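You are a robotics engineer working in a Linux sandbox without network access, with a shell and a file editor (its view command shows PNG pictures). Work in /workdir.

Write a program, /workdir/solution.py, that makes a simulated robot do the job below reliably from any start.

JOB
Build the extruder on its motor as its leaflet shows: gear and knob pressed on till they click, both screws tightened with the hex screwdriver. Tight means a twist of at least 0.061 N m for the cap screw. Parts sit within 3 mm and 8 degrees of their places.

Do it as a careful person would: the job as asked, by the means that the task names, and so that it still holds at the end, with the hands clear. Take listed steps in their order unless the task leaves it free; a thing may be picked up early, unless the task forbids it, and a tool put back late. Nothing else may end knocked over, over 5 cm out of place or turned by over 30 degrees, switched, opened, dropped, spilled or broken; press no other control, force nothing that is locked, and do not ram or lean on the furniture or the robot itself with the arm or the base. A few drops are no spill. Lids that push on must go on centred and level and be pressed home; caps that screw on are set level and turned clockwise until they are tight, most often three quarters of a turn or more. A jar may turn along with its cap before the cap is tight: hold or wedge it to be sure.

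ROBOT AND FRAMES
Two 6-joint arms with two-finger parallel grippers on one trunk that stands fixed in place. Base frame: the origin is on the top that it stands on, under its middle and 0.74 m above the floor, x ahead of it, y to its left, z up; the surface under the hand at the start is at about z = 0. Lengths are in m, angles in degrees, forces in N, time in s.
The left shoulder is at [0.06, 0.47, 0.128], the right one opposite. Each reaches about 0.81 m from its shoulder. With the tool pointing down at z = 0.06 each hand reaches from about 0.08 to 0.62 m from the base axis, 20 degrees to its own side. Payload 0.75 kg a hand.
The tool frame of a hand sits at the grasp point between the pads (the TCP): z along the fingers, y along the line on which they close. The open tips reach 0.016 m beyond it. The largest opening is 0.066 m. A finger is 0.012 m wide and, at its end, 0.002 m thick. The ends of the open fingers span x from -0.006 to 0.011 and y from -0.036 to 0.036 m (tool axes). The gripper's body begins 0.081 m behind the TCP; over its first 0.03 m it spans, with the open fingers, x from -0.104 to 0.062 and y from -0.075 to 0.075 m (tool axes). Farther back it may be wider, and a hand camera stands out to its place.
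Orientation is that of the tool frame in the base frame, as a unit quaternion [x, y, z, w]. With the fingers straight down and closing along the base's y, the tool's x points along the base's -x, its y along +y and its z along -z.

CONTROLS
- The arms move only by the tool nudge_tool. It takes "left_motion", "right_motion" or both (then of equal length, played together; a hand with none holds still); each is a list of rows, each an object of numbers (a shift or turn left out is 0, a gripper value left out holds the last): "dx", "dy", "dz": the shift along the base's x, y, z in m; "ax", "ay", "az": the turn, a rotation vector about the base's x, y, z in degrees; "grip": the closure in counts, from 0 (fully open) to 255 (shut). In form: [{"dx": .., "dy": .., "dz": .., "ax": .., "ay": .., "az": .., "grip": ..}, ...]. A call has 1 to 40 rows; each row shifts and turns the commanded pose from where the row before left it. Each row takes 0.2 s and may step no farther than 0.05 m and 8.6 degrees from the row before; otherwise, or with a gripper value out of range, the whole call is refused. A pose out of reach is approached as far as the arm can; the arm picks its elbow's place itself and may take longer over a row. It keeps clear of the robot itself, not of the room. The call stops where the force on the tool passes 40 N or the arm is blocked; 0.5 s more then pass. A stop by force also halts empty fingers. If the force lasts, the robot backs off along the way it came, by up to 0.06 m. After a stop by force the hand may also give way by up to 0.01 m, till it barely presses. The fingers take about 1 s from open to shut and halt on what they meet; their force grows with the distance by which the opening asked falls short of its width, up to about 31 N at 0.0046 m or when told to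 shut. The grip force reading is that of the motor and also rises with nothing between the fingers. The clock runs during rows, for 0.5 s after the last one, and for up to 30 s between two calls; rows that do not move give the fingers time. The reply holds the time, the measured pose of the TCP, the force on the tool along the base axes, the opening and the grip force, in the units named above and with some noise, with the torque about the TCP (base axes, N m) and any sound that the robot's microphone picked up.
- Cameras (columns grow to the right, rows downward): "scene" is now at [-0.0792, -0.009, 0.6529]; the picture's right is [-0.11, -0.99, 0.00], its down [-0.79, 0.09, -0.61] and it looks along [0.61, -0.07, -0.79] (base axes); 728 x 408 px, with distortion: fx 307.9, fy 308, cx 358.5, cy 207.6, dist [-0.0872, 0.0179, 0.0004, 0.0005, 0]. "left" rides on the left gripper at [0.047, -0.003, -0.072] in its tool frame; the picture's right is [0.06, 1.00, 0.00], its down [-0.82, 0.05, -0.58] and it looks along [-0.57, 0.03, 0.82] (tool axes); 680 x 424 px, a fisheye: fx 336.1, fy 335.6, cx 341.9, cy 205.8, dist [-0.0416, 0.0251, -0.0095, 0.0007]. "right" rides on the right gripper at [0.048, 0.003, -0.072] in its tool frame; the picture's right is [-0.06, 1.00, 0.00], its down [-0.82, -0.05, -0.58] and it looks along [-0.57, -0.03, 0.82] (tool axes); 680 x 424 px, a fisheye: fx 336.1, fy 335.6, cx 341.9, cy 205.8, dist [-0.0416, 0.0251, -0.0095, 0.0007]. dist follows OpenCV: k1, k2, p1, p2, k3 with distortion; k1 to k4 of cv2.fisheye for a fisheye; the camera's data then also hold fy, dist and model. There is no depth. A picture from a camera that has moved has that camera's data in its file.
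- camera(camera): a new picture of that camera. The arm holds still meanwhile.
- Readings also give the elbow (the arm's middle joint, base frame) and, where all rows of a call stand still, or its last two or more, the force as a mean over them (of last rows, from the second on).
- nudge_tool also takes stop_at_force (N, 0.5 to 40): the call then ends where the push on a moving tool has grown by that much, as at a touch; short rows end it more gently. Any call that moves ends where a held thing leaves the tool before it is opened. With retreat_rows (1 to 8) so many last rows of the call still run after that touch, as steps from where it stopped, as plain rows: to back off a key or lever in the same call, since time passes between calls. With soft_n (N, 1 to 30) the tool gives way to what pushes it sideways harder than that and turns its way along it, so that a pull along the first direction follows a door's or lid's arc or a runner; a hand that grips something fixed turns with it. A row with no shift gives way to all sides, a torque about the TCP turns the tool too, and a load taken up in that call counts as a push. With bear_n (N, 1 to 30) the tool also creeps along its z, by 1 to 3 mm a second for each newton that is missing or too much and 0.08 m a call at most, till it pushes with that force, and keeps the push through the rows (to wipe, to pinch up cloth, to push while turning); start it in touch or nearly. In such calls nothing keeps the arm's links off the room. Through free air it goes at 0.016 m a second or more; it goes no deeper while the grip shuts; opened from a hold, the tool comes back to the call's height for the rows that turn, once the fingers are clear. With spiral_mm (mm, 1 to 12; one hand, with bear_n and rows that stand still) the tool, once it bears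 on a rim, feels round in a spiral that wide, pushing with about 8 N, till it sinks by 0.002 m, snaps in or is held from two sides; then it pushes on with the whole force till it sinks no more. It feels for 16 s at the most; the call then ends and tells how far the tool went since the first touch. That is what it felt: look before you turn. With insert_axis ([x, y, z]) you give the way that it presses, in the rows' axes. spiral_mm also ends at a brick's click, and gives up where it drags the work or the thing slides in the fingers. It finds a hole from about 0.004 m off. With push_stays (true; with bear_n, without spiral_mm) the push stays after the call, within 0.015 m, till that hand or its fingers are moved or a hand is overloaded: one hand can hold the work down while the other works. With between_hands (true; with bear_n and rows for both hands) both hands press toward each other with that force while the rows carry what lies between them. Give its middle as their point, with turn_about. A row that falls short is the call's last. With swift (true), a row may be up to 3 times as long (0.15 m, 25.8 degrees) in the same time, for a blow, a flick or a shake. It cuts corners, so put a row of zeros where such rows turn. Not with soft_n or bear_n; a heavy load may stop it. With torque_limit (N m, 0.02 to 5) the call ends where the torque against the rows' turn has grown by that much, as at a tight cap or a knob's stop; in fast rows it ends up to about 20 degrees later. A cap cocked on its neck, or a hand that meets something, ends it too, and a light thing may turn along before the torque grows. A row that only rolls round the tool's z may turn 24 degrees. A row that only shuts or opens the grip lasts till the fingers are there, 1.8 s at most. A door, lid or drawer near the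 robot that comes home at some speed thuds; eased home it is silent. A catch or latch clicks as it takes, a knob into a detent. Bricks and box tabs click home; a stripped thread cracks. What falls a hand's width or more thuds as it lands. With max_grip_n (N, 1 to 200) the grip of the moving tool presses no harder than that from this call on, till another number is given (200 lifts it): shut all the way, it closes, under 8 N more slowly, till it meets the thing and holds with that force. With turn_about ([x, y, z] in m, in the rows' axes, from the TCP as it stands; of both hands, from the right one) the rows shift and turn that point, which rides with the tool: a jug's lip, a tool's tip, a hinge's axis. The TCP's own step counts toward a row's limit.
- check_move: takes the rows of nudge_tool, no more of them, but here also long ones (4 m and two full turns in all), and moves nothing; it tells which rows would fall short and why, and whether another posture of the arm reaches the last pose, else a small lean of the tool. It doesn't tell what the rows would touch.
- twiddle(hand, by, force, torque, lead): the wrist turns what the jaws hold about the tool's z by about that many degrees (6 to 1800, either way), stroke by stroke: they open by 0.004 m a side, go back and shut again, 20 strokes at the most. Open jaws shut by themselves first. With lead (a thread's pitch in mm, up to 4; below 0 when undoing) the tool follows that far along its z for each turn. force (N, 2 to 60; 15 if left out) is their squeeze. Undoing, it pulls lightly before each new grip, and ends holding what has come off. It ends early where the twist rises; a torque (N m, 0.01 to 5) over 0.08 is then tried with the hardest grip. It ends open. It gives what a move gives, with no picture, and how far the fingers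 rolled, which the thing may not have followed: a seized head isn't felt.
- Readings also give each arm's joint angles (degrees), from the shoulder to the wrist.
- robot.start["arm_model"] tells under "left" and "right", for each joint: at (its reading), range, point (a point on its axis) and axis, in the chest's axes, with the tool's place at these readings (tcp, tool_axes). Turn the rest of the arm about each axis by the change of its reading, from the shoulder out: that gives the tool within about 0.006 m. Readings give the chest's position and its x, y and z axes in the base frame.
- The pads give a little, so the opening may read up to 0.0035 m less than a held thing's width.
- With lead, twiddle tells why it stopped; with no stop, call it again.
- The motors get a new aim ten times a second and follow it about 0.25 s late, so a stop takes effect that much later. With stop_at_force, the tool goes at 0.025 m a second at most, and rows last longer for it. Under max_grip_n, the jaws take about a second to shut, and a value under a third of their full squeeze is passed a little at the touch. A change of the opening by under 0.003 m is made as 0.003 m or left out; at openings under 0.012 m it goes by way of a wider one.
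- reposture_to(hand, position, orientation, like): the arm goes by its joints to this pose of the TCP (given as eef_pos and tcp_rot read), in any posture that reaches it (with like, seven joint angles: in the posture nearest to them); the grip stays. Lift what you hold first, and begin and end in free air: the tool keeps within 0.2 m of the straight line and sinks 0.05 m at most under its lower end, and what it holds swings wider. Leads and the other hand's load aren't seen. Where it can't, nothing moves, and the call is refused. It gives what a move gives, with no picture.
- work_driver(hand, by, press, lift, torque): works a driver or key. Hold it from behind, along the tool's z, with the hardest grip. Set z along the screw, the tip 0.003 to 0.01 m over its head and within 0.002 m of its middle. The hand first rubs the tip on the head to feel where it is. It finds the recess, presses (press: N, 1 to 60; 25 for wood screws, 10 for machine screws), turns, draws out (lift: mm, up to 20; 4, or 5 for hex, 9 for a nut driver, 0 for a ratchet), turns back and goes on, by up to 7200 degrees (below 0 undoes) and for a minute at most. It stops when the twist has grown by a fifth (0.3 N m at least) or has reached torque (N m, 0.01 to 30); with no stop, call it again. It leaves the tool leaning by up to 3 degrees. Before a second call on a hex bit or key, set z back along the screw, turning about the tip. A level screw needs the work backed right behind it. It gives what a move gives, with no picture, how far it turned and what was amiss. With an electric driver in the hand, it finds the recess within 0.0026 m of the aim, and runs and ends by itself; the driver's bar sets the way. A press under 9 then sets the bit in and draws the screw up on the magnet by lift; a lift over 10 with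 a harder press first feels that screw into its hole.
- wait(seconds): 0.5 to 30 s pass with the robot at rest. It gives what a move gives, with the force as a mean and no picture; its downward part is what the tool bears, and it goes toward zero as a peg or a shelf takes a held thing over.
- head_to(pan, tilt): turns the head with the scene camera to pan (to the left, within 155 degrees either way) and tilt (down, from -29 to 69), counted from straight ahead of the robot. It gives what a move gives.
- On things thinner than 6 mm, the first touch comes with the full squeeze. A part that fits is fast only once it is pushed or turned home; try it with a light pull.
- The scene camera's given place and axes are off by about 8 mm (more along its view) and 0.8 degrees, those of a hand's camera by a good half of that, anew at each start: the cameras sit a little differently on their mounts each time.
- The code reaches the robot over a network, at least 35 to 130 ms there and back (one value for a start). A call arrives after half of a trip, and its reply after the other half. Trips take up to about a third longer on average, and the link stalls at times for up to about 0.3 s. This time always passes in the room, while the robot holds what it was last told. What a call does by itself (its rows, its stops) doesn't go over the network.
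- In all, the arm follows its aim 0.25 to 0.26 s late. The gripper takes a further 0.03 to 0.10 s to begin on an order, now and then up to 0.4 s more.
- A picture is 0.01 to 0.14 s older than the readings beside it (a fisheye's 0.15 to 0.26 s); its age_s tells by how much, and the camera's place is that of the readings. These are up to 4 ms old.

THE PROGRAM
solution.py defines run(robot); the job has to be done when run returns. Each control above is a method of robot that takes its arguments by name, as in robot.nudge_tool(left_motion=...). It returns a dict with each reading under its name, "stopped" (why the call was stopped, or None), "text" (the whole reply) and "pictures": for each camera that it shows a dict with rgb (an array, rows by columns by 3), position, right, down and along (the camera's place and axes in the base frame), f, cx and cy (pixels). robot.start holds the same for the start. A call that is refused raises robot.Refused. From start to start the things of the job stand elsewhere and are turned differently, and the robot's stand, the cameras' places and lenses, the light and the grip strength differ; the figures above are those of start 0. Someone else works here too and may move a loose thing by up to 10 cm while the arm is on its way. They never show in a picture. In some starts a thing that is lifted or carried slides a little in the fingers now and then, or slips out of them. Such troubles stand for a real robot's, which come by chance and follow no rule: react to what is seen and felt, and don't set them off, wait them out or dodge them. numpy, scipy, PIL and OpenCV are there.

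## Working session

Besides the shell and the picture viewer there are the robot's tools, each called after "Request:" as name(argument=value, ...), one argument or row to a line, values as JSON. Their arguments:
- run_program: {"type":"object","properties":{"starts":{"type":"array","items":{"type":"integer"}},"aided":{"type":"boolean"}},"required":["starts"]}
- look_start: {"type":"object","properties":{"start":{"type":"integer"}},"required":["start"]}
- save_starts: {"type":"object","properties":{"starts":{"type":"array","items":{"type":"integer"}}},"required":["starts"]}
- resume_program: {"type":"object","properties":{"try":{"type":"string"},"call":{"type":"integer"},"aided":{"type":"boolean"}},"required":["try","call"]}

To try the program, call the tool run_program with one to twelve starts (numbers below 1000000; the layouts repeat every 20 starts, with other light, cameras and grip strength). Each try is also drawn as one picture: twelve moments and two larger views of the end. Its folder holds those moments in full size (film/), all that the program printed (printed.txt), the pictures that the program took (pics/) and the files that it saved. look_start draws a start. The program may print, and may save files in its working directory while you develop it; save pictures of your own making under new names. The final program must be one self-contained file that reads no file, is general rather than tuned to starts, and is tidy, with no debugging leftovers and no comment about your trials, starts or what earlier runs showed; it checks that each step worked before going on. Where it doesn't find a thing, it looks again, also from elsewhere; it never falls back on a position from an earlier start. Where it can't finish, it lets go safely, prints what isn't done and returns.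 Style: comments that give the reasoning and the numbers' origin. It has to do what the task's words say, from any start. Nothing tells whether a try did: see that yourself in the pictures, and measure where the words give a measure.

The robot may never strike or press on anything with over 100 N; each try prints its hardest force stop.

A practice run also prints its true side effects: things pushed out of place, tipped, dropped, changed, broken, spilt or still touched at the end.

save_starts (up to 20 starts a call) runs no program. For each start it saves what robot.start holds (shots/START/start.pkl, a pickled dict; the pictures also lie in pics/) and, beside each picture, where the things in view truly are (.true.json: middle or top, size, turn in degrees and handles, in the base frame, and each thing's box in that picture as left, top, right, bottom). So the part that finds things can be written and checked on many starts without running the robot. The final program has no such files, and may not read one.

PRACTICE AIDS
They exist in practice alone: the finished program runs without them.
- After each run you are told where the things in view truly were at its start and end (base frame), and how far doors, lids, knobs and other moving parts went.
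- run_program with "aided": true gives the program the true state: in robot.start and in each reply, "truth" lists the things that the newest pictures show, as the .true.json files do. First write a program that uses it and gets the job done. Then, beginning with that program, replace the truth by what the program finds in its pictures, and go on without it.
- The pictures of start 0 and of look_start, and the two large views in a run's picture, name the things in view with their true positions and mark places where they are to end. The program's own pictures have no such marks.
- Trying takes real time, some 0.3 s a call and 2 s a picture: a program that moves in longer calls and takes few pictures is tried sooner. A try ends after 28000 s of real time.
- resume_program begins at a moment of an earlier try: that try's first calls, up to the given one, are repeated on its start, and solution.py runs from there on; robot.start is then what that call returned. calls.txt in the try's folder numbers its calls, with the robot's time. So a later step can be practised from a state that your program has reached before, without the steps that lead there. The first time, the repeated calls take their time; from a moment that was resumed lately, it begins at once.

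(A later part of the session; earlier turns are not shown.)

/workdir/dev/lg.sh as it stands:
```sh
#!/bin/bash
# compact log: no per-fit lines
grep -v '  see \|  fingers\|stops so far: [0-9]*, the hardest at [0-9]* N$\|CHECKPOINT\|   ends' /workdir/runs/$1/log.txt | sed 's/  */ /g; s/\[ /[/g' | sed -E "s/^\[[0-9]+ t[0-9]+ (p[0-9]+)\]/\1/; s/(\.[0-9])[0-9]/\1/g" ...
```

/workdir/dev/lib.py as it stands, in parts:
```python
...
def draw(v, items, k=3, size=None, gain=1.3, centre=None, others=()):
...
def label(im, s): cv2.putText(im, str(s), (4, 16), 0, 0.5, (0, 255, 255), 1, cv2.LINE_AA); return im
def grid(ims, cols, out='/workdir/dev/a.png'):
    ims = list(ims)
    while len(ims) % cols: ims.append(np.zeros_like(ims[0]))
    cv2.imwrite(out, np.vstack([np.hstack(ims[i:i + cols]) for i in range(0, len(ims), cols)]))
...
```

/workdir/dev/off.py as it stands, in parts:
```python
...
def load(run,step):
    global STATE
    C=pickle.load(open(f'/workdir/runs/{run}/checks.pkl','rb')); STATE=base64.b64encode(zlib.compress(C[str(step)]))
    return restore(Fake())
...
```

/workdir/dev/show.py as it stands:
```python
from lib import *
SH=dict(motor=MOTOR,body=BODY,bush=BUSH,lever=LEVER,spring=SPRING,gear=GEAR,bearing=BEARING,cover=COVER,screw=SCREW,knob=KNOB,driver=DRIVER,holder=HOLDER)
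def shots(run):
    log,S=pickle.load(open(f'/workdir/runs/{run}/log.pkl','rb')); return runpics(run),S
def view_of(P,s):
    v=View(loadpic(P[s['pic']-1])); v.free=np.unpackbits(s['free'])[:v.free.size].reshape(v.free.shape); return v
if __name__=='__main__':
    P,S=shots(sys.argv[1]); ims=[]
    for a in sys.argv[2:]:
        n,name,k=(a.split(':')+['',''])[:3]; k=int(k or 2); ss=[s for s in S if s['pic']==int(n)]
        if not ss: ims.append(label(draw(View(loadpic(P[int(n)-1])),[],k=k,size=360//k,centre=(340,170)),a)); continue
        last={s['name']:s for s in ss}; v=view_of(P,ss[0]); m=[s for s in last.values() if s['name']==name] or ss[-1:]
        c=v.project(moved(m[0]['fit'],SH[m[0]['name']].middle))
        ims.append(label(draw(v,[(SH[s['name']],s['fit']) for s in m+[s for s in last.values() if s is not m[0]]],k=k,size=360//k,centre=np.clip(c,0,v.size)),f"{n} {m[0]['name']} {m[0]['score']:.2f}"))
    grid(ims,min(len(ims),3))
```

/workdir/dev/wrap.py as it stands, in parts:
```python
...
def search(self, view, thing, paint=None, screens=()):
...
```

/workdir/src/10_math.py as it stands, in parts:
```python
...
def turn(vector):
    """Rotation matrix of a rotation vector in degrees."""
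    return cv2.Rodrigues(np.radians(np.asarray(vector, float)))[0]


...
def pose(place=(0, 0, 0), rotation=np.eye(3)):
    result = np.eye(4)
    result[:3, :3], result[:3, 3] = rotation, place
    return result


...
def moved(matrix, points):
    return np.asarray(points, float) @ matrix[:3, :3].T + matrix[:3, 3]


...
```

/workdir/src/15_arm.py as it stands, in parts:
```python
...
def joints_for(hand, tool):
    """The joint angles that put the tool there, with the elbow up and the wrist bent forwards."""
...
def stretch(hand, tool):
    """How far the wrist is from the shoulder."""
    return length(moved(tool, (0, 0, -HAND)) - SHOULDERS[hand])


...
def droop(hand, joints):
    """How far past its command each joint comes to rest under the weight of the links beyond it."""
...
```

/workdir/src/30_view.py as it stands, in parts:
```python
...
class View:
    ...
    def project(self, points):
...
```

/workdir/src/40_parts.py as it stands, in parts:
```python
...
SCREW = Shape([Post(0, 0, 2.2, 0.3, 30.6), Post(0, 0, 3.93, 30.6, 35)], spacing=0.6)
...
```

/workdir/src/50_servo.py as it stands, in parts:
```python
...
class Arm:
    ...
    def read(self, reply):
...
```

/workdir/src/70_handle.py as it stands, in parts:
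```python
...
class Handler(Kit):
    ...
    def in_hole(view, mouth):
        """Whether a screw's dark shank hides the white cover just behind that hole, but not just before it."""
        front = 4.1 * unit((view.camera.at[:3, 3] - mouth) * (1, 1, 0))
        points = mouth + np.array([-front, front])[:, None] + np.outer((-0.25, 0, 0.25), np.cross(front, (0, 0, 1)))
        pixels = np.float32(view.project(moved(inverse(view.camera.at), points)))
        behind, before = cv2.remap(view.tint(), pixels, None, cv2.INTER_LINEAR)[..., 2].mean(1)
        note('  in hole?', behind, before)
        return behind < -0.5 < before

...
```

```bash
cd /workdir; dev/lg.sh 033_start25 130 | awk '/STEP 16/,/STEP 18/' | grep  "stroke\|touch\|STEP\|SETB" | sed 's/stroke //; s/miss /m/; s/axis /a/; s/bit //' | paste -sd'|' | cut -c1-3000;  dev/lg.sh 033_start25 130 | grep "^p12[012] "; for s in 21 23 31 34 37; do echo; echo == $s;  dev/lg.sh 033_start$s 130 | awk '/STEP 16/,/STEP 18/' | grep  "stroke\|touch\|STEP\|SETB" | sed 's/stroke //; s/miss /m/; s/axis /a/; s/bit //; s/^p[0-9]* //' | paste -sd'|' | cut -c1-900; done
```

```text
p98 STEP 16 tighten a screw|p104 touched -0.7 [4.5 5.9 6.7]|p105 0 m0 a2.0 [-0.9 -2.1 -3.1] z -1.0|p106 1 m0 a0.5 [-0.2 0.0 -2.9] z -2.0|p107 2 m0 a0.3 [-0.1 0.1 -2.9] z -2.8|p108 3 m0 a0.2 [-0.3 0.2 -2.6] z -3.6|p109 4 m0 a0.2 [-0.5 1.4 -2.8] z -4.2|p110 5 m0 a0.9 [-0.2 -0.5 -3.1 ] z -4.7|p111 6 m0 a0.2 [0.6 0.3 -3.0] z -4.7|p111 STEP 17 tighten a screw|p112 touched -0.5 [4.8 7.5 7.5]|p113 0 m0 a0.4 [-0.5 0.3 -1.0] z -0.7|p114 1 m1 a0.9 [0.9 -1.2 1.3] z -0.7|p115 2 m1 a0.7 [0.1 -0.1 -2.4] z -1.5|p116 3 m1 a0.7 [0.0 0.5 0.1] z -2.1|p117 4 m1 a0.5 [1.1 2.7 0.9] z -2.4|p118 5 m2 a0.9 [-0.0 -0.8 1.5] z -2.4|p119 6 m3 a0.9 [-2.9 2.0 3.0] z -2.3|p120 7 m4 a1.0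 [-3.3 2.3 3.2] z -2.3|p121 8 m5 a1.0 [-2.9 2.4 3.0] z -2.3|p122 9 m6 a1.0 [-3.4 1.6 6.1] z -2.3|p123 10 m7 a1.0 [-2.7 2.3 0.7] z -2.3|p124 11 m8 a1.0 [-3.5 1.3 4.4] z -2.3|p125 12 m9 a1.6 [-4.2 -1.3 0.8 ] z -2.3|p126 13 m10 a1.7 [-3.0 1.3 1.8] z -2.3|p127 14 m10 a1.6 [1.4 -0.0 0.8] z -3.0|p128 15 m11 a1.7 [-3.6 0.9 5.1] z -2.9|p129 16 m12 a1.9 [-3.0 1.0 5.1] z -2.9|p130 17 m13 a1.8 [-2.6 1.8 5.9] z -2.8|p131 18 m14 a1.7 [-3.5 -0. 5.3] z -2.8|p132 19 m15 a2.3 [-3.8 1.3 2.8] z -2.8|p133 20 m16 a2.5 [-3.3 0.4 1.8] z -2.8|p134 21 m17 a2.5 [-3.3 0.7 2.1] z -2.8|p135 22 m18 a2.5 [-3.3 2.7 5.1] z -2.8|p136 23 m19 a2.4 [-3.8 0.9 1.3] z -2.8|p137 24 m20 a2.8 [-3.1 1.2 3.0] z -2.8|p138 25 m20 a2.6 [-0.3 0.1 3.0] z -2.8|p139 26 m21 a0.7 [-3.0 1.6 5.1] z -2.8|p140 27 m21 a0.8 [0.0 0.6 3.5] z -3.4|p141 28 m22 a0.9 [-3.4 1.5 1.8] z -3.4|p142 29 m22 a0.8 [-0.3 2.5 5.0] z -3.5|p143 30 m23 a0.8 [-3.8 1.8 3.1] z -3.4|p144 31 m24 a0.7 [-3.3 -0.0 0.7] z -3.4|p145 32 m25 a0.8 [-3.9 0.7 1.6 ] z -3.4|p146 33 m26 a0.8 [-3.3 1.0 1.2] z -3.4|p147 34 m27 a0.7 [-3.2 1.7 0.6] z -3.4|p148 35 m28 a0.6 [-2.2 2.2 1.5] z -3.4|p149 36 m29 a0.6 [-4.2 -1.0 4.3] z -3.4|p150 37 m29 a0.5 [1.0 2. 6.3] z -4.3|p151 38 m29 a1.4 [0.7 3.0 2.5] z -4.7|p152 39 m30 a2.9 [-3.2 0.0 2.2] z -4.7|p152 SETBACK tighten a screw the screw does not get tight|p153 touched -0.3 [3.3 6.9 5.1]|p154 0 m1 a1.5 [-3.2 0.8 1.2 ] z -4.7|p155 1 m1 a1.3 [0.4 1.0 -2.4] z -4.5|p156 2 m1 a1.3 [-0. 1.0 -0.5] z -4.7|p157 3 m1 a0.4 [-0.8 1.0 0.3 ] z -4.7|p158 4 m1 a0.7 [0.6 0.6 -0.9] z -4.7|p158 STEP 18 put the driver back
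p120 settled 2 [-0.4 0.0 -0.5 ]
p120 feel [-1.2 -0.0 0.6] 0.0
p120 feel [-2.4 0.0 0.9 ] -0.0
p120 feel [-2.6 1.2 3.7] 0.0
p120 feel [-2.5 1.6 3.6] 0.0
p120 feel [-3.3 2.3 3.2] -0.0
p120 stroke 7 miss 4 axis 1.0 bit [-3.3 2.3 3.2] z -2.3
p121 settled 6 [0.2 -0.4 -0.2]
p121 feel [-0.1 -0.4 -0.5] 0.0
p121 feel [-1.6 1.8 3.0] -0.0
p121 feel [-2.9 2.4 3.0] -0.0
p121 stroke 8 miss 5 axis 1.0 bit [-2.9 2.4 3.0] z -2.3
p122 settled 9 [-0.0 0.2 -0.5]
p122 feel [-0.5 -0.4 -0.4] 0.0
p122 feel [-2.5 0.7 1.9] -0.0
p122 feel [-1.9 0.5 4.3 ] 0.0
p122 feel [-2.3 0.8 4.7] 0.0
p122 feel [-3.4 1.6 6.1] -0.0
p122 stroke 9 miss 6 axis 1.0 bit [-3.4 1.6 6.1] z -2.3

== 21
STEP 16 tighten a screw|touched -0.9 [0.4 1.7 16.7]|0 m0 a1.0 [1.1 -1.0 -3.9] z -0.2|1 m0 a0.5 [-0.8 0.5 -3.4] z -1.6|2 m0 a0.3 [-0.1 0.1 -3.9 ] z -1.9|3 m0 a0.5 [0.0 -0.7 -4.1] z -2.5|4 m0 a2.0 [0.6 2.0 -5.0] z -2.5|5 m0 a0.8 [0.6 -0.3 -3.8] z -4.5|6 m1 a1.7 [-2.1 2.5 -0.9 ] z -4.4|7 m1 a0.6 [1.5 -0.3 -4.1] z -4.4|STEP 17 tighten a screw|touched -1.2 [1.3 0.9 14.4]|0 m0 a1.7 [-0.5 -1.2 -2.8] z -1.2|1 m0 a0.8 [2.2 -0.1 -3.0] z -2.1|2 m0 a0.8 [-0.3 -1.4 -3.2] z -3.0|3 m0 a0.7 [-0.2 0.7 -2.8] z -4.1|4 m0 a0.4 [0.4 0.3 -3.2] z -4.7|5 m0 a0.8 [-0.6 -0.5 -4.1] z -4.7|6 m1 a0.4 [2.5 2.8 -1.4] z -4.7|7 m1 a2.9 [0.8 0.6 -4.2] z -4.7|STEP 18 put the driver back

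== 23
STEP 16 tighten a screw|touched 1.3 [2.2 -4.5 8.4]|0 m0 a1.3 [0.1 1.5 0.1] z -0.1|1 m0 a0.1 [0.5 -0.2 -1.6] z -0.8|2 m0 a0.5 [-1.0 0.7 -2.2] z -1.7|3 m0 a0.5 [1.2 -0.4 0.3] z -2.4|4 m0 a1.3 [0.6 1.5 -2.2] z -2.5|5 m0 a1.0 [0.0 0.1 0.2] z -3.3|6 m0 a1.0 [-1.3 -0.0 -2.1] z -3.9|7 m1 a3.2 [1.1 3.7 0.8] z -3.8|8 m2 a1.4 [1.8 2.7 3.2] z -3.8|SETBACK tighten a screw the driver has turned in the fingers|touched 1.8 [3.3 -4.8 8.5]|0 m0 a2.3 [-0.0 -0.5 -1.5] z -4.3|STEP 17 tighten a screw|touched 3.9 [2.4 -4. 9.1]|0 m1 a3.5 [-1.1 3.2 0.2] z -0.3|1 m1 a3.3 [2.2 -2.1 -2.2] z -0.9|2 m1 a0.4 [0.3 0. -2.3] z -1.6|3 m1 a0.4 [0.3 -0.2 -2.1] z -2.4|4 m1 a0.7 [0.6 0.1 -2.3] z -3.1|5 m2 a2.2 [2.3 -1.6 -0.2] z -3.0|6 m3 a1.0 [0.8 -0.7 -0.8] z -3.0|SETBACK tighten a screw the screw binds before its head is down|touched 1.3 [2.2 -5. 8.5]|0 m0 a0.6 [-0.3 -0.2 -2.5] z -3.1|STEP 18 put the driver back

== 31
STEP 16 tighten a screw|touched 0.5 [3.4 7.4 8.9]|0 m0 a1.6 [-1.6 -0.6 1.0] z -0.9|1 m1 a0.0 [0.4 0.0 0.8] z -0.9|2 m1 a0.2 [-2.1 0.7 0.8] z -1.8|3 m1 a0.5 [-2.1 0. 1.9] z -2.4|4 m1 a0.8 [-2.0 -0.2 3.6] z -2.8|5 m1 a0.6 [0.2 -0.2 -1.9] z -3.3|6 m1 a1.1 [-2.4 1.3 3.2 ] z -3.9|7 m1 a1.1 [-4.0 3.3 3.3] z -3.9|8 m1 a0.9 [-2.1 1.9 2.3] z -4.4|9 m1 a0.9 [-2.8 2.0 0.5] z -4.7|10 m1 a0.8 [-1.4 1.4 3.6] z -4.7|11 m1 a0.8 [-0.1 -0.1 -2.8] z -4.7|STEP 17 tighten a screw|touched 1.0 [3. -5.7 7.9]|0 m0 a1.2 [0.5 1.1 -2.0] z -1.2|1 m0 a0.3 [1.0 -0.0 -1.9] z -1.8|2 m0 a0.5 [0.6 -0.4 -2.2] z -2.5|3 m0 a0.6 [-0.5 -0.2 -2.3] z -3.1|4 m0 a0.0 [0.7 0.3 -1.8] z -4.0|5 m0 a1.1 [1.5 -1.4 -2.0] z -4.6|6 m0 a1.1 [-0.1 -0.1 -2.1] z -4.7|STEP 18 put the driver back

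== 34
STEP 16 tighten a screw|touched -0.9 [0.7 0.9 16.2]|0 m0 a4.1 [-1.5 -3.9 -4.1] z -0.2|1 m0 a0.3 [0.7 0.4 -3.5] z -1.8|2 m0 a0.7 [0.3 1.6 -1.7] z -1.8|3 m0 a1.6 [-0.0 -1.3 -2.8] z -2.5|4 m0 a1.7 [1.0 1.2 -2.1] z -2.5|5 m1 a2.0 [3.0 2.0 0.8 ] z -2.5|6 m2 a1.1 [3.0 1.8 0.1] z -2.6|7 m3 a5.0 [3.6 1.1 -1.0] z -2.6|SETBACK tighten a screw the driver has turned in the fingers|touched -0.9 [1.4 1.8 16.4]|0 m0 a4.5 [-0.2 -4.5 -3.5] z -3.9|1 m0 a0.3 [2.0 -0.0 -3.2] z -4.7|STEP 17 tighten a screw|touched 2.3 [1.9 1.8 19.5]|0 m0 a4.2 [0.3 -3.5 -2.5] z -0.5|1 m0 a1.6 [1.1 1.0 -2.7] z -0.5|2 m0 a1.0 [1.0 1.6 -2.2] z -0.2|3 m0 a0.5 [-0.9 1.2 -2.6] z -0.7|4 m0 a0.6 [-0.0 -0.5 -3.0] z -1.5|5 m0 a0.3 [-0.2 1.2 -2.7 ] z -2.5|6 m0 a0.3 [1.7 -0.7 -2.7] z -2.9|STEP 18 put the driver back

== 37
STEP 16 tighten a screw|touched -0.0 [0.9 0.6 15.3]|0 m0 a3.7 [0.3 -3.2 -3.3] z -0.9|1 m0 a0.6 [0.7 0.3 -3.5] z -2.1|2 m0 a2.4 [-1.0 -1.1 -3.3] z -3.4|3 m1 a2.9 [2.2 2.7 -0.5] z -3.3|4 m1 a4.1 [0.0 -3.5 -3.4] z -4.4|5 m1 a1.6 [-0.5 -0.9 -4.6] z -4.7|6 m1 a1.5 [-1.5 0.6 -5.3] z -4.7|7 m1 a4.3 [0.9 -1.4 -5.0] z -4.4|STEP 17 tighten a screw|touched -1.0 [1.8 1.5 15.1]|0 m0 a2.1 [-0.9 -0.1 -2.8] z -1.2|1 m0 a1.8 [0.8 -0.4 -2.9] z -2.0|2 m0 a1.7 [-1.1 0.1 -3.7] z -2.1|3 m0 a2.1 [-0.1 -1.3 -4.3] z -2.7|4 m1 a3.8 [3. 1.8 -1.1] z -2.8|5 m1 a2.4 [0.3 -1.8 -4.7] z -3.4|6 m1 a2.0 [-0.8 -1.3 -4.5] z -4.4|STEP 18 put the driver back
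```

```bash
cd /workdir/dev; cat > t1.py <<'E'
from lib import *
log=pickle.load(open('/workdir/runs/033_start25/log.pkl','rb'))[0]
pics=np.cumsum([n=='camera' for n,_,_ in log])
for i,(n,kw,r) in enumerate(log):
    if pics[i] in (120,122) and n!='camera':
        h='right'; rows=kw.get(h+'_motion',[])
        d=np.sum([[row.get(k,0) for k in ('dx','dy','dz','ax','ay','az')] for row in rows],0)*(1000,1000,1000,1,1,1) if rows else 0
        print(pics[i],n[:5],len(rows),np.round(d,1),[k for k in kw if 'motion' not in k],np.array(r[h+'_joint angles'])[[0,1,3,4,5,6]],np.round(1000*np.array(r[h+'_eef_pos']),1),r[h+'_wrist_force'],f"t{r['time']}")
E
python3 t1.py | sed 's/  */ /g; s/\[ /[/g'
```

```text
120 nudge 6 [0.4 -1.1 -9.5 0. -1.1 -0.3] [] [60.7 38.7 40.8 1. 100.5 -143.9] [315.9 -7.3 180. ] [5.7, 9.2, 1.7] t1500.0
120 nudge 6 [0.4 -0. 0.6 0.3 -0. 0. ] [] [60.5 38.4 41.2 1.3 100.1 -143.9] [316.2 -7.4 180.4] [6.1, 11.7, 1.7] t1501.8
120 nudge 5 [0.2 0.3 -9.3 0. 0. -0.1] [] [60.5 37.3 43.3 1.3 98.3 -143.9] [316.2 -7.4 179.7] [5.6, 6.9, 5.2] t1503.3
120 nudge 3 [0.3 -0.4 -0. -0.2 1.2 -20. ] ['torque_limit'] [60.6 37. 43.8 1.2 98.2 -123.9] [315.6 -8.3 179.7] [-2.2, -5.9, -2.4] t1504.5
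120 nudge 3 [0.7 -0.1 0. -0.1 1.1 -20. ] ['torque_limit'] [60.6 37. 43.8 1.4 98.4 -104.1] [314.9 -8.6 180. ] [-2.7, -6.6, -3.5] t1505.7
120 nudge 3 [0.9 -0.2 0. -0. 1.2 -20.1] ['torque_limit'] [60.6 37.1 43.1 1.5 98.8 -84.1] [314.7 -8.1 182.8] [-3.9, -7.1, -3.6] t1506.9
120 nudge 3 [0.1 -0.6 -0. -0.2 1.3 -20. ] ['torque_limit'] [60.5 37.1 43.1 1.7 98.8 -64.1] [315. -8.2 182.7] [-1.5, -2.1, -0.8] t1508.1
120 nudge 3 [0.1 -0.6 -0. -0.3 1.2 -20. ] ['torque_limit'] [60.4 37.2 43.1 2. 98.8 -44. ] [314.4 -8. 182.3] [3.1, 3.9, 2.5] t1509.3
120 nudge 5 [-3.3 2.4 19. 0.6 0.7 0.5] [] [60.4 38.7 36.7 2.8 103.8 -43.7] [311.8 -6.7 201.1] [-5.0, -9.3, -4.2] t1510.9
120 nudge 5 [0. -0. 0. 2. -6.8 99.9] [] [60.5 38.7 38.4 2.3 102. -143.4] [313.8 -5.1 192. ] [5.8, 8.1, 3.2] t1512.5
120 wait 0 0 ['seconds'] [60.5 38.7 38.5 2.3 101.9 -143.5] [313.8 -5.2 191.7] [4.8, 8.8, 2.6] t1513.5
122 nudge 6 [2.1 -1.9 -9.4 -0.3 -0.3 -0.5] [] [60.8 38.9 40.5 1.1 100.3 -143.6] [315.6 -5. 179.8] [5.9, 10.8, 3.2] t1535.7
122 nudge 6 [1.4 -2.2 1. -0. 0.1 -0.1] [] [60.6 38.2 41.8 0.8 99.8 -143.7] [317.1 -8.1 179.9] [6.7, 11.7, 1.7] t1537.5
122 nudge 6 [0. 0.2 0.4 0.1 0.1 0. ] [] [60.6 38.4 41.3 1. 100. -143.7] [316.5 -7.3 180.4] [6.8, 11.8, 2.2] t1539.3
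122 nudge 6 [0.2 -0. 0.1 -0. 0. -0. ] [] [60.5 38.7 40.4 1.1 100.7 -143.8] [316.9 -7.2 181.4] [6.6, 11.0, 3.3] t1541.0
122 nudge 6 [0.1 -0. -0.1 -0. -0. -0. ] [] [60.7 38.9 40.5 0.8 100.4 -143.7] [316.9 -6. 179.8] [5.6, 11.3, 2.1] t1542.8
122 nudge 6 [0.1 -0.3 0.2 0. 0. -0. ] [] [60.5 38. 42. 1. 99.7 -143.9] [317.1 -9.1 180. ] [5.6, 11.7, 2.3] t1544.6
122 nudge 6 [0. 0.3 0.2 0. 0. -0. ] [] [60.4 38.1 41.6 1.1 100. -143.9] [317.1 -9. 181.5] [5.9, 10.2, 1.8] t1546.3
122 nudge 6 [0. 0.3 -0.1 -0. -0. -0. ] [] [60.5 38.7 40.3 1.2 100.9 -143.8] [316.8 -7.5 182.3] [6.3, 12.5, 2.5] t1548.1
122 nudge 6 [0.1 0. -0.3 0. -0. -0. ] [] [60.6 38.5 41.2 0.9 100.1 -143.7] [317. -7.1 180.3] [7.0, 11.1, 2.4] t1549.9
122 nudge 5 [0.1 0.3 -9.2 0. 0. -0.1] [] [60.6 37.2 43.7 0.9 98.2 -143.7] [316.1 -8.2 178.4] [3.9, 7.7, 6.4] t1551.4
122 nudge 3 [0.1 0.2 0. -0.1 1.1 -20. ] ['torque_limit'] [60.6 37.2 43.7 1. 98.2 -123.7] [316.1 -8.4 178.6] [-2.0, -4.0, -3.2] t1552.6
122 nudge 3 [0.3 0.1 0. -0.1 1.2 -20. ] ['torque_limit'] [60.6 37.2 43.3 1.4 98.7 -103.6] [314.7 -8. 181.1] [-3.0, -5.1, -3.4] t1554.0
122 nudge 3 [1.4 -0.6 0. -0.1 1.2 -20.1] ['torque_limit'] [60.5 37.2 42.8 1.5 99.1 -83.8] [315.3 -8.6 183.4] [-3.3, -6.4, -2.5] t1555.1
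122 nudge 3 [0. -0.3 -0. -0.2 1.3 -20. ] ['torque_limit'] [60.4 37.3 42.4 1.7 99.5 -64. ] [315.3 -8.7 183.9] [-4.9, -9.1, -4.1] t1556.3
122 nudge 3 [0.1 -0.4 -0. -0.2 1.2 -20. ] ['torque_limit'] [60.4 37.4 42.2 2.1 99.7 -43.7] [314.4 -8.5 185.3] [-2.8, -6.2, -3.0] t1557.5
122 nudge 5 [-4. 1. 21.9 0.3 1. 0.4] [] [60.3 39.3 34.6 3.2 105.5 -43.5] [311.7 -7.6 206.3] [-5.0, -8.7, -4.5] t1559.0
122 nudge 5 [0. -0. 0. 2.4 -6.4 99.9] [] [60.4 39.6 36.5 2.2 103.9 -143.2] [314. -6.7 193.7] [4.0, 5.6, 0.8] t1560.7
122 wait 0 0 ['seconds'] [60.5 39.5 36.5 2.2 103.9 -143.2] [313.9 -6.7 193.9] [4.8, 7.7, 1.8] t1561.7
```

```bash
cd /workdir/dev; cat > t1.py <<'E'
from lib import *
for run in ('033_start25','033_start31','033_start20','033_start23'):
  log=pickle.load(open(f'/workdir/runs/{run}/log.pkl','rb'))[0]
  idx=[i for i,(n,_,_) in enumerate(log) if n=='reposture_to']
  for a in idx[:3:1][:2+(run[-2:]=='25')]:
    h=log[a][1]['hand']; kw=log[a][1]
    cmd=pose(1000*np.array(kw['position']),Rotation.from_quat(kw['orientation']).as_matrix())
    print(run,h,'anchor cmd',np.round(joints_for(h,cmd),1),'st',round(stretch(h,cmd)))
    for i in range(a-1,a+2):
        n,kw,r=log[i]; q=np.array(r[h+'_joint angles'])[[0,1,3,4,5,6]]
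        print('   ',n[:5],q,r[h+'_wrist_force'],[l for l in r['text'].split('\n') if not l.startswith(('stops so far', 'time', 'left', 'right', 'chest', 'head')) and l])
E
python3 t1.py | sed 's/  */ /g; s/\[ /[/g'
```

```text
033_start25 right anchor cmd [57.7 27.5 52.6 2. 99.4 2.6] st 567
 nudge [57.7 27.7 53.9 2.2 99.1 2.7] [-3.9, -7.0, -4.3] []
 repos [57.7 27.8 53.8 2.2 99.1 2.7] [-4.5, -7.5, -4.3] []
 nudge [57.7 28.4 52.8 2.1 99.6 -144.8] [0.0, -0.4, 0.2] []
033_start25 right anchor cmd [61.1 45.1 19. 0.3 114.7 2.7] st 605
 nudge [61. 46. 19.5 0.1 114.7 2.4] [-1.2, -1.6, 0.3] []
 repos [61.1 46.9 17.4 0.1 115.9 2.5] [-2.6, -5.1, -2.9] []
 nudge [61.1 46.7 19. 0.2 115. -144.7] [2.1, 4.2, -0.3] []
033_start25 right anchor cmd [61. 36.6 41.4 2.5 99.9 3.1] st 585
 nudge [61.3 36.2 45.2 4. 97.6 3.3] [5.4, 10.5, 2.8] []
 repos [61.1 37.1 42.1 2.9 99.9 3.1] [-5.7, -9.1, -4.0] []
 nudge [61.1 37.4 41.6 2.3 99.9 -144.7] [1.0, 2.2, 2.1] []
033_start31 right anchor cmd [67.7 33. 43. -2.8 101.4 -1.2] st 583
 nudge [67.6 32.9 44.7 -2.6 100.6 -0.8] [-4.0, -8.1, -3.9] []
 repos [67.6 33.2 44.2 -2.6 100.7 -1.2] [-3.9, -8.9, -3.6] []
 nudge [67.6 33.7 43.4 -3. 101.2 -144.7] [-1.3, -3.7, -1.7] []
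033_start31 left anchor cmd [-64.4 24.3 51.9 0.6 102.1 2.5] st 568
 nudge [64.5 25. 52.5 -0.7 102.4 -2.2] [-4.0, 7.0, -4.8] []
 repos [64.5 25. 52.5 -0.6 102.4 -2.5] [-2.8, 4.6, -2.1] []
 nudge [64.4 25.2 52.3 -0.5 101.9 144.6] [1.7, -2.7, 1.6] []
033_start20 right anchor cmd [61.8 11.7 77.5 -0.9 88.5 0.3] st 508
 nudge [61.9 12. 78.3 -1.2 88.4 0.6] [-2.5, -5.1, -2.4] []
 repos [61.9 12. 78.3 -1.2 88.4 0.4] [-2.2, -3.6, -2.6] []
 nudge [61.9 12.2 78. -1.1 88.6 -144.5] [-0.1, -2.8, -1.1] []
033_start20 right anchor cmd [61.1 11.7 77.7 0.4 88.1 -0.5] st 507
 nudge [61.1 11.9 78.7 0.1 87.8 -0.7] [-2.3, -5.0, -2.8] []
 repos [61.1 12.1 78.4 0.2 88.1 -0.6] [-3.8, -5.2, -2.5] []
 nudge [61.1 12.1 78.3 0.3 88.1 -144.8] [-2.5, -2.2, -0.7] []
033_start23 left anchor cmd [-60.5 32. 38.9 4.4 107.9 0.3] st 588
 nudge [60.2 32.3 40. -4.3 107.8 -0.2] [-3.8, 7.4, -3.8] []
 repos [60.2 32.6 39.3 -4.3 108.1 -0.2] [-3.7, 7.0, -4.0] []
 nudge [60.4 32.7 39.4 -4.3 107.8 144.5] [-0.5, 0.7, -0.3] []
033_start23 left anchor cmd [-60.3 32. 39.4 3.9 107.2 0.4] st 588
 nudge [60.1 33. 39.6 -3.8 107.4 -0.4] [-4.8, 7.4, -4.5] []
 repos [60.1 33.1 39.4 -3.8 107.6 -0.5] [-2.0, 4.2, -3.0] []
 nudge [60.2 33.1 39.7 -3.9 107.1 144.5] [2.9, -3.6, 3.2] []
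```

```bash
cd /workdir/dev; grep "STEP 1[67]\|stroke" ../runs/033_start31/log.txt | sed -n 1,8p | cut -c1-30; cat > t1.py <<'E'
from lib import *
log=pickle.load(open('/workdir/runs/033_start31/log.pkl','rb'))[0]
a=[i for i,(n,_,_) in enumerate(log) if n=='reposture_to'][0]; h='right'; kw=log[a][1]
cmd=pose(1000*np.array(kw['position']),Rotation.from_quat(kw['orientation']).as_matrix())
for i in range(a+1,a+62):
    n,kw,r=log[i]
    if n!='nudge_tool': continue
    rows=kw[h+'_motion']
    for row in rows: cmd=pose(cmd[:3,3]+1000*np.array([row.get(k,0) for k in ('dx','dy','dz')]),turn([row.get(k,0) for k in ('ax','ay','az')])@cmd[:3,:3])
    q=np.array(r[h+'_joint angles'])[[0,1,3,4,5,6]]; c=joints_for(h,cmd)
    if i>a+22: print(i,len(rows),'T' if 'torque_limit' in kw else ' ',np.round(c,1),np.round(q-c-droop(h,q),1),round(1000*r[h+'_eef_pos'][2],1),r[h+'_wrist_force'],(r['stopped'] or '')[:20])
E
python3 t1.py | sed 's/  */ /g; s/\[ /[/g'
```

```text
[818 t1322 p127] STEP 16 tight
[860 t1406 p134] stroke 0 miss
[880 t1434 p135] stroke 1 miss
[889 t1454 p136] stroke 2 miss
[903 t1480 p137] stroke 3 miss
[914 t1503 p138] stroke 4 miss
[927 t1529 p139] stroke 5 miss
[946 t1567 p140] stroke 6 miss
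864 6 [67.6 31.2 48.8 -2.4 96.6 -145.2] [-0.1 1.5 -1.4 -0.1 0.8 -0. ] 188.0 [4.5, 10.4, 3.1] 
865 5 [67.6 30.8 51.6 -2.4 94.3 -145.2] [-0.2 0.6 -1.2 -0.1 0.6 -0. ] 183.8 [4.1, 8.3, 6.1] 
866 3 T [67.6 30.8 51.6 -2.4 94.4 -125.2] [-0.2 0.2 -0.5 -0.1 -0.1 -0.2] 183.8 [3.2, 5.2, 4.6] 
867 3 T [67.7 30.8 51.6 -2.4 94.5 -105.2] [-0.4 0.2 -0.5 -0.1 -0.1 -0.3] 183.8 [3.4, 4.0, 2.9] 
868 3 T [67.7 30.8 51.6 -2.4 94.6 -85.2] [-0.4 0.1 -0.5 0. 0. -0.1] 184.8 [-0.7, -1.0, -1.3] 
869 3 T [67.7 30.8 51.6 -2.4 94.5 -65.2] [-0.3 0.1 -0.3 -0.1 -0.2 -0.2] 184.0 [4.4, 7.2, 5.4] 
870 3 T [67.8 30.8 51.6 -2.4 94.5 -45.2] [-0.2 0.1 -0.6 -0.1 0.2 -0.2] 185.4 [1.3, 4.3, 0.7] 
871 3 T [67.7 30.8 51.6 -2.4 94.4 -25.2] [-0. 0.1 -0.5 -0.1 0.1 -0. ] 185.2 [3.1, 7.2, 5.6] 
872 3 T [67.6 30.8 51.6 -2.4 94.4 -5.2] [0. -0. -0.4 -0.1 0.1 -0. ] 185.2 [-0.2, -0.5, -0.7] 
873 3 T [67.4 30.8 51.6 -2.4 94.4 14.8] [0.2 -0. -0.4 -0.1 0.1 -0. ] 185.2 [1.1, 0.3, 0.5] 
874 3 T [67.3 30.8 51.6 -2.4 94.4 34.8] [0.2 -0. -0.4 -0.2 0.3 -0.1] 184.9 [-1.3, -4.3, -2.0] 
875 3 T [67.3 30.8 51.6 -2.4 94.3 54.8] [0.2 -0. -0.5 -0.2 0.5 -0.2] 185.3 [-2.5, -5.6, -2.5] 
876 3 T [67.4 30.8 51.6 -2.4 94.2 74.8] [0.1 -0. -0.5 -0.2 0.2 -0.3] 185.3 [-1.7, -2.4, -0.8] 
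877 3 T [67.4 30.8 51.6 -2.4 94.3 94.8] [-0.1 -0. -0.5 -0.1 0.3 -0.5] 185.1 [1.1, 1.0, 0.3] 
878 3 T [67.5 30.8 51.6 -2.4 94.2 114.8] [-0.2 -0. -0.6 -0.2 0.4 -0.4] 185.8 [-3.9, -5.7, -2.8] 
879 3 T [67.6 30.8 51.6 -2.4 94.1 134.8] [-0.3 0.1 -0.6 0. 0.4 -0.2] 185.9 [-0.8, -2.9, -2.4] 
880 5 [67.5 31.5 46.8 -2.3 98. 134.7] [-0.2 -0.2 -0.5 -0.1 0.3 0. ] 206.4 [-3.5, -8.1, -4.5] 
881 13 [67.5 31.5 46.8 -2.3 98. -145. ] [-0.1 -0. -0.5 0. 0.3 0.4] 204.0 [-2.3, -5.8, -3.8] 
884 6 [67.6 31. 49.1 -2.3 96.4 -144.7] [-0.2 1.1 -0.8 0. 0.2 -0.2] 187.4 [3.8, 8.6, 1.3] 
885 6 [67.6 31. 49.1 -2.4 96.4 -144.6] [-0.1 1.6 -1.4 0. 0.7 -0. ] 186.5 [4.1, 11.6, 1.8] 
886 6 [67.6 30.9 49.3 -2.5 96.3 -144.6] [-0.1 1.4 -1.1 -0.1 0.6 -0.1] 187.0 [5.0, 10.2, 1.4] 
887 5 [67.6 30.6 51.8 -2.5 94.1 -144.6] [-0.2 1. -1.3 -0.1 0.7 0. ] 182.1 [5.0, 9.4, 4.2] 
888 26 T [67.6 30.6 51.8 -2.5 94.1 163. ] [-0. 0.3 -0.7 0.1 0.4 -0.3] 185.0 [-1.0, -1.4, -1.9] 
889 5 [67.8 31.5 47.1 -2.3 97.9 163. ] [-0.2 -0.4 -0.2 -0. 0.1 -0.1] 204.4 [-3.3, -9.4, -4.2] 
890 14 [67.8 31.5 47.1 -2.3 97.9 -145. ] [-0.1 -0.1 0. 0.2 -0.2 0.6] 201.5 [0.1, 0.6, -0.6] 
893 6 [67.7 30.7 49.8 -2.6 95.8 -144.7] [-0.2 1.3 -0.9 -0.1 0.4 -0. ] 185.9 [4.7, 10.1, 1.2] 
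894 6 [67.7 30.7 49.8 -2.5 95.7 -144.8] [-0.3 1.3 -0.9 0.2 0.6 0.2] 186.4 [4.3, 10.2, 2.0] 
895 6 [67.7 30.7 49.9 -2.6 95.6 -144.8] [-0.2 1.5 -1.1 0. 0.5 0.1] 185.4 [4.2, 10.5, 2.0] 
896 6 [67.7 30.7 49.9 -2.6 95.6 -144.8] [-0.2 1.1 -1.1 0.1 0.5 -0.2] 188.8 [4.7, 9.4, 2.1] 
897 6 [67.7 30.9 50. -2.7 95.7 -144.6] [-0.3 1.4 -1.1 0.2 0.5 -0.1] 184.2 [5.1, 9.2, 1.5] 
898 6 [67.8 30.9 49.9 -2.7 95.7 -144.6] [-0.2 1.7 -1.8 -0.1 1. 0. ] 185.5 [3.8, 10.2, 1.2] 
899 5 [67.8 30.6 52.2 -2.7 93.7 -144.6] [-0.3 0.8 -1.6 -0.1 1. 0.2] 183.7 [3.5, 6.4, 7.5] 
900 3 T [67.8 30.6 52.2 -2.7 93.8 -124.6] [-0.4 0.4 -0.7 0.1 0.2 -0.4] 181.8 [2.5, 5.0, 2.6] 
901 1 [67.9 30.6 52.2 -2.7 93.9 -124.6] [-0.5 0.4 -0.7 0.1 0.1 -0.3] 181.7 [3.0, 6.5, 4.9] 
```

```bash
cd /workdir; cat > dev/st.py <<'E'
import sys,glob,re
rows={}
for d in sorted(glob.glob(f'/workdir/runs/{sys.argv[1]}_start*'),key=lambda d:int(d.split('start')[-1])):
    step=None; c={}
    try: L=open(d+'/log.txt').read().split('\n')
    except: continue
    for l in L:
        m=re.search(r'STEP (\d+)',l)
        if m: step=int(m.group(1)); c[step]=[0,0]
        if 'lowered' in l or '] stroke' in l or 'pressed' in l or 'squeezed' in l: c[step][0]+=1
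        if 'SETBACK' in l: c[step][1]+=1
    print(d.split('start')[-1].ljust(4),' '.join((f"{c[s][0]}"+'!'*min(c[s][1],3) if s in c else '-').ljust(4) for s in (1,2,3,5,7,8,10,12,13,14,15,16,17,18,19,20)), re.findall(r't(\d+)',L[-2])[0])
print('     body bush levr sprg gear prs  bear covr sqr  scr  scr  tigh tigh stow knob prs')
E
python3 dev/st.py 033
```

```text
20   1    1    1    2    1    1    1    1    1    1    1    12!!! 11!!! 1    1    1    1911
21   1    1    1    1    2    1    1    1    1    1    1    8    8    1    1    1    1699
22   1    1    1!   0!!! -    -    -    -    -    -    -    -    -    -    -    -    461
23   1    1    1    15!! 1    1    1    1    1    1    14!!! 11!  8!   1    1    1    2326
25   1    1    1    1    1    1    1    1    1    1    1    7    45!  1    2    1    2676
27   1!!  1!!  1    1    1    0!!! -    -    -    -    -    -    -    -    -    -    881
29   1    1    1    1!!! -    -    -    -    -    -    -    -    -    -    -    -    446
30   1    1    1!   1    0!!! -    -    -    -    -    -    -    -    -    -    -    732
31   1    1    1    1!   1    1    1    1    1    1    14!! 12   8    1    1    1    2188
34   1    1!   4    1    1    1    1    1    1    1    14!! 11!  7    1    1    1    1651
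37   1    1    1    1    1    1    1    1    1    1    9    8    9    1    1    1    1638
44   1!   40!!! 1    1    1    1    1    0!!! -    -    -    -    -    -    -    -    1716
     body bush levr sprg gear prs  bear covr sqr  scr  scr  tigh tigh stow knob prs
```

```bash
cd /workdir; for s in 37 31 34 21; do echo == $s; dev/lg.sh 033_start$s 130 | awk '/STEP 13/,/STEP 16/' | grep "squeeze?\|PLAN\|lower\|hole?\|placed\|SLID\|SETB" | sed 's/array//g; s/lowered/=>/; s/in hole?/h/; s/ lag / /; s/ push / /; s/lower/l/; s/^p\([0-9]*\) \(l\) /\n\1 /; s/^p[0-9]* //' | cut -c1-62 | tr '\n' ' ' | cut -c1-1500; echo; done
```

```text
== 37
squeeze? [([-0.3, 0.5, -0.2]), ([-0.2, -0.0, 0.1 ])] ['motor', squeeze? [([0., 0., 0.]), ([-0.1, -0.3 , 0.4])] ['motor', 'cov PLAN screw right 0.4 best put 0.3 lean 0.0  94 -0.3 -0.5 1.0 h -1.485987 -0.1792493  95 0.2 0.2 -0.9 => [-0.5 0.4 3.2 0.0 0.0 0.0] placed screw [0.0 -0.0 0.0 0. 0.0 -0. ] True PLAN screw right 6.7 best put 0.3 lean 36.0 SLID screw [1.4 0.0 -2.6 -0.8 -1.7 0.5 ] 0.6  103 5.3 5.2 7.6 => [1.9 -1.0 27.2 -0.7 -0.4 0.5] SLID screw [1.1 -0.0 -2.1 0.6 5.2 -0.5] 0.7  104 5.5 6.0 4.3 => [2.4 -1.5 27.4 -0.5 -0.4 0.7]  105 5.2 4.3 5.8 => [1.8 -1.8 27.1 -0.6 -0.4 0.4]  106 5.8 5.8 5.1 => [1.2 0.7 27.7 -0.4 -0.3 0.5]  107 6.2 6.1 6.2 => [1.1 -0.8 28.1 -0.3 -0.2 0.4]  108 5.6 4.5 5.5 => [1.9 -0.8 27.5 -0.5 -0.2 0.4 ]  109 5.4 4.8 7.2 => [1.5 -1.7 27.3 -0.9 -0.1 1.0] SLID screw [1.7 -0.1 -1.3 0.9 -8.7 -0.6 ] 0.5 SLID screw [-2.3 0.1 3. 0.6 7.5 -0.5] 0.7  110 5.2 5.2 5.7 => [0.9 -2.0 27.1 -0.6 -0.1 0.3 ]  111 0.3 0.1 0.2 h -1.631895 -0.0556646  112 -0.4 -0.4 2.5 => [-0.6 2.8 2.5 -0.1 0.0 0.6] placed screw [0.0 0.1 -0.3 -0.0 -0. -0. ] True 

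== 31
squeeze? [([-0.4, -0.0, 0.5]), ([0.2 , 0.3, -0.1])] ['motor',  squeeze? [([0., 0., 0.]), ([0.2, 0.1, -0.1])] ['motor', 'cover PLAN screw right 0.4 best put 0.3 lean 0.0  99 -0.5 -1.0 0.4 h -1.621391 -0.2980042  100 -0.9 0.5 -1.3 => [-0.7 0.2 2.0 0.1 0.1 -0.2] placed screw [0.1 -0.0 0.1 0. 0.0 -0. ] True PLAN screw right 6.3 best put 0.2 lean 36.0 SLID screw [0.7 0.1 -4.0 -0.2 4.9 0.2 ] 0.6  108 5.3 6.8 5.3 => [2.1 -0.4 27.2 -0.6 -0.6 0.2]  109 5.4 6.7 5.6 => [2.2 -0.6 27.3 -0.6 -0.6 0.4] SLID screw [-1.0 -0.1 1.2 0.9 -1.3 -0.5] 0.6  110 5.1 5.1 4.6 => [2.8 -0.8 27.0 -0.6 -0.4 0.4]  111 4.7 5.8 4.5 => [1.1 0.1 26.6 -0.6 -0.4 0.2]  112 4.5 5.4 5.3 => [2.1 0.1 26.4 -0.5 -0.4 0.5] SLID screw [0.5 0.0 -1.3 0.8 1.5 -0.6 ] 0.7  113 5.6 6.7 4.8 => [1.4 0.1 27.5 -0.2 -0.5 0.1]  114 5.0 4.7 6.4 => [0.2 -0.7 26.9 -0.8 -0.3 0.3]  115 5.0 5.0 5.6 => [2.7 -2.1 26.9 -0.7 -0.4 0.5]  116 4.9 4.6 5.7 => [0.6 1.1 26.8 -0.9 -0.7 0.1]  117 5.4 5.4 4.4 => [1.5 -0.4 27.3 -0.6 -0.4 0.2] SETBACK put in the screw the screw does not go in  119 5.8 1.6 4.3 => [-0.3 -1.5 27.7 -0.4 -0.2 -0.1]  120 5.8 2.7 4.3 => [-0.2 -1.2 27.7 -0.2 -0.1 -0.0]  121 -0.5 2.4 -0.2 h -1.980458 -0.01106862  122 13.0 4.6 4.8 => [1.1 -3.6 16. -1. -0.1 0.1] SETBACK put in the screw the screw has turned in the fingers  125 -0.4 0.2 0.6 h -1.866092 -0.1489608  126 0.9 3.9 3.1 => [-1.7 1.2 3.9 -0.5 -0.2 -0.1 ] placed screw [-0.2 -0.0 -0.3 0.0 -0.0 -0. ] True 

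== 34
squeeze? [([-0.4, -0.6, 1.2]), ([-0.3, -0.2, 0.1])] ['motor',  squeeze? [([-0.3, 0.3, 0.1]), ([-0.2, 0.2, -0.2])] ['motor', ' PLAN screw right 0.3 best put 0.3 lean 0.0  97 -0.5 -1.2 -0.8 h -1.527693 -0.2192594  98 0.5 0.5 -0.2 => [-0.1 -0.1 3.5 0.0 -0.0 0.0] placed screw [0.0 -0.0 0.0 -0. 0.0 -0. ] True PLAN screw right 6.7 best put 0.2 lean 36.0 SLID screw [1.8 0.0 -4.2 -0.4 5.0 0.3] 0.7  106 5.7 3.0 4.1 => [0.5 0.4 27.6 0.0 -0.4 0.4 ]  107 5.5 3.0 8.2 => [0.3 0.0 27.4 -0.2 -0.3 0.3]  108 5.7 2.4 6.5 => [0.1 -0.9 27.6 0.1 0.0 -0.2]  109 5.8 2.8 7.5 => [-0.1 0.3 27.7 -0.0 0.1 -0.1]  110 5.6 2.6 6.9 => [0.2 0.1 27.5 -0.2 -0.1 -0.0]  111 5.7 2.3 4.7 => [0.6 0.2 27.6 0.1 -0.3 0.2]  112 2.5 2.3 8.9 => [0.1 -0.6 24.4 -0.1 -0.3 0.1]  113 6.0 3.0 8.0 => [0.8 -1.8 27.9 -0.3 -0.3 0.1]  114 6.1 6.1 9.0 => [1.0 1.4 28.0 -0.1 -0.4 0.3] SLID screw [1.9 -0.2 -2.2 1.1 -7.8 -0.7 ] 0.5  115 5.8 5.0 4.8 => [3.2 -3.3 27.7 -0.4 -0.3 0.1] SETBACK put in the screw the screw does not go in  117 -0.8 0.6 -1.7 h -1.721407 0.04555953  118 14.3 3.0 5.6 => [-0.5 -2.7 17.3 -0.4 0.3 0.1]  119 5.4 5.4 6.7 => [-0.9 -3.3 27.3 -0.7 0.2 -0.4] SLID screw [-6.8 0.3 7.8 -1.0 16.4 0.9] 0.7 SETBACK put in the screw the screw has turned in the fingers  122 4.2 4.2 5.6 => [-0.0 0.4 26.1 -0.2 -0.6 0.2]  123 -0.4 -0.8 -0.3 h -1.430554 -0.2200106  124 -0.0 -0.0 0.7 => [-0.5 -0.3 2.9 0.0 -0.0 -0.0] placed screw [0.0 0.0 -0.6 -0.0 -0. 0. ] True 

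== 21
squeeze? [([-0.5, -0.1, 0.5]), ([-0.2, -0.1 , 0.5])] ['motor', squeeze? [([0., 0., 0.]), ([-0.1, -0.1, 0.2])] ['motor', 'cove PLAN screw right 0.4 best put 0.3 lean 0.0  105 0.5 0.0 0.1 h -1.276681 -0.0266821  106 -0.3 -0.3 -0.0 => [-0.3 0.7 2.6 0.1 -0.1 -0.1] placed screw [-0.0 0.0 0.0 -0.0 -0.0 0. ] True PLAN screw right 6.5 best put 0.2 lean 36.0  114 -0.1 -0.1 1.4 h -1.64072 -0.2498591  115 -0.0 -0.0 -0.0 => [-0.0 0.5 2.9 0.0 0.0 -0.1] placed screw [-0.1 0.0 -0.3 0. -0.0 -0. ] True 
```

```bash
cd /workdir/dev; for s in 37 31 34 21; do grep -B1 -A7 "took screw" ../runs/033_start$s/log.txt | tail -9 | grep "screw" | sed 's/  */ /g; s/\[ /[/g' | cut -c1-100; done; cat > t1.py <<'E'
from show import *
ims=[]
for run in ('033_start37','033_start31','033_start34','033_start21'):
    P,S=shots(run); L=open(f'/workdir/runs/{run}/log.txt').read().split('\n')
    n=int([l for l in L if 'took screw' in l][1].split('p')[1].split(']')[0])
    for k in (n,n+1):
        ss=[s for s in S if s['pic']==k and s['name']=='screw']; v=view_of(P,ss[0])
        c=v.project(moved(ss[0]['fit'],SCREW.middle))
        ims.append(label(draw(v,[(SCREW,ss[0]['fit'])],k=2,size=150,centre=c,gain=1.8)[:,20:-20].copy(),f"{run[-2:]} {k} {ss[0]['score']:.2f}"))
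grid(ims,4)
E
python3 t1.py
```

```text
[515 t809 p100] see screw 0.59 121 m 0.03 [0.09 0.12 0.09 -0.04 -0.09 -0. ] 0.1s
[516 t811 p100] took screw [0.23 -0.79 -0.25 0.18 0.06 -0.21] width 7.00
[519 t814 p101] see screw 0.48 183 m 0.17 [0.26 0.52 0.23 0.13 -0.63 0.01] 0.1s
[519 t814 p101] see screw 0.60 181 m 0.16 [0.18 1.83 1.29 -1.45 -1.38 0.09] 0.3s
[519 t814 p101] SLID screw [1.47 0.09 -2.63 -0.82 -1.76 0.5 ] 0.60
[519 t814 p101] see screw 0.63 181 m 0.16 [0.11 0.48 0.16 0.24 -0.34 0.02] 0.7s
[519 t814 p101] see screw 0.63 181 m 0.16 [0.11 0.4 0.14 0.16 -0.33 0.01] 0.3s
[522 t822 p102] see screw 0.76 181 m 0.31 [0.37 -0.05 -0.07 -0.1 -0.3 -0. ] 0.1s
[564 t911 p105] see screw 0.59 117 m 0.03 [0.32 0.23 -0.05 0.12 -0.2 -0.01] 0.1s
[565 t912 p105] took screw [-0.11 0.04 0.42 0.49 -0.26 -0.08] width 6.90
[568 t916 p106] see screw 0.55 181 m 0.34 [-0.1 -0.29 1.12 -0.28 0.34 0. ] 0.1s
[568 t916 p106] see screw 0.68 183 m 0.33 [-2.59 5.17 2.97 4.39 2.2 -0.09] 0.3s
[568 t916 p106] SLID screw [0.75 0.14 -4.02 -0.23 4.9 0.2 ] 0.68
[568 t916 p106] see screw 0.69 183 m 0.33 [-0.62 1.26 0.67 0.17 0.04 -0.01] 0.6s
[568 t916 p106] see screw 0.70 183 m 0.33 [-0.08 0.21 0.11 0.01 -0.07 -0.01] 0.2s
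[571 t923 p107] see screw 0.70 183 m 0.21 [-0.24 -0.05 0.18 0.01 -0.2 -0. ] 0.1s
[528 t768 p103] see screw 0.61 118 m 0.00 [-0.14 -0.04 0.12 0.03 -0.03 0. ] 0.1s
[529 t769 p103] took screw [0.06 -0.82 -0.04 0.1 -0.23 0.06] width 7.10
[532 t772 p104] see screw 0.57 180 m 0.23 [0.48 0.3 0.41 0.22 -0.71 0.01] 0.1s
[532 t772 p104] see screw 0.72 183 m 0.24 [-1.42 6.77 2.32 5.01 0.73 0.04] 0.1s
[532 t772 p104] SLID screw [1.86 0.05 -4.2 -0.48 5.03 0.35] 0.72
[532 t772 p104] see screw 0.73 183 m 0.24 [-0.18 0.85 0.47 -0.25 -0.18 -0.01] 0.5s
[532 t772 p104] see screw 0.73 183 m 0.24 [-0.38 1.57 0.81 -0.25 -0.16 -0. ] 0.2s
[535 t778 p105] see screw 0.72 183 m 0.26 [-0.41 0.45 0.42 -0.21 -0.32 -0. ] 0.1s
[617 t974 p111] see screw 0.56 120 m -0.00 [-0.08 -0.08 0.49 0.03 -0.21 -0. ] 0.1s
[618 t975 p111] took screw [-0.5 -0.59 0.1 0.07 -0.05 0.08] width 7.10
[621 t978 p112] see screw 0.48 181 m 0.22 [-0.12 0.76 0.43 1.01 0.14 0.02] 0.1s
[621 t978 p112] see screw 0.57 181 m 0.22 [-0.37 1.82 1.37 -1.09 -0.39 -0.02] 0.1s
[621 t978 p112] see screw 0.61 183 m 0.23 [-2.08 9.39 3.42 5.33 1.34 0.06] 0.6s
[621 t978 p112] see screw 0.57 181 m 0.22 [-0.37 1.82 1.37 -1.09 -0.39 -0.02] 0.1s
[625 t995 p113] see screw 0.60 181 m 0.34 [0.08 -0.11 0.35 -0.25 -0.43 -0. ] 0.1s
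```

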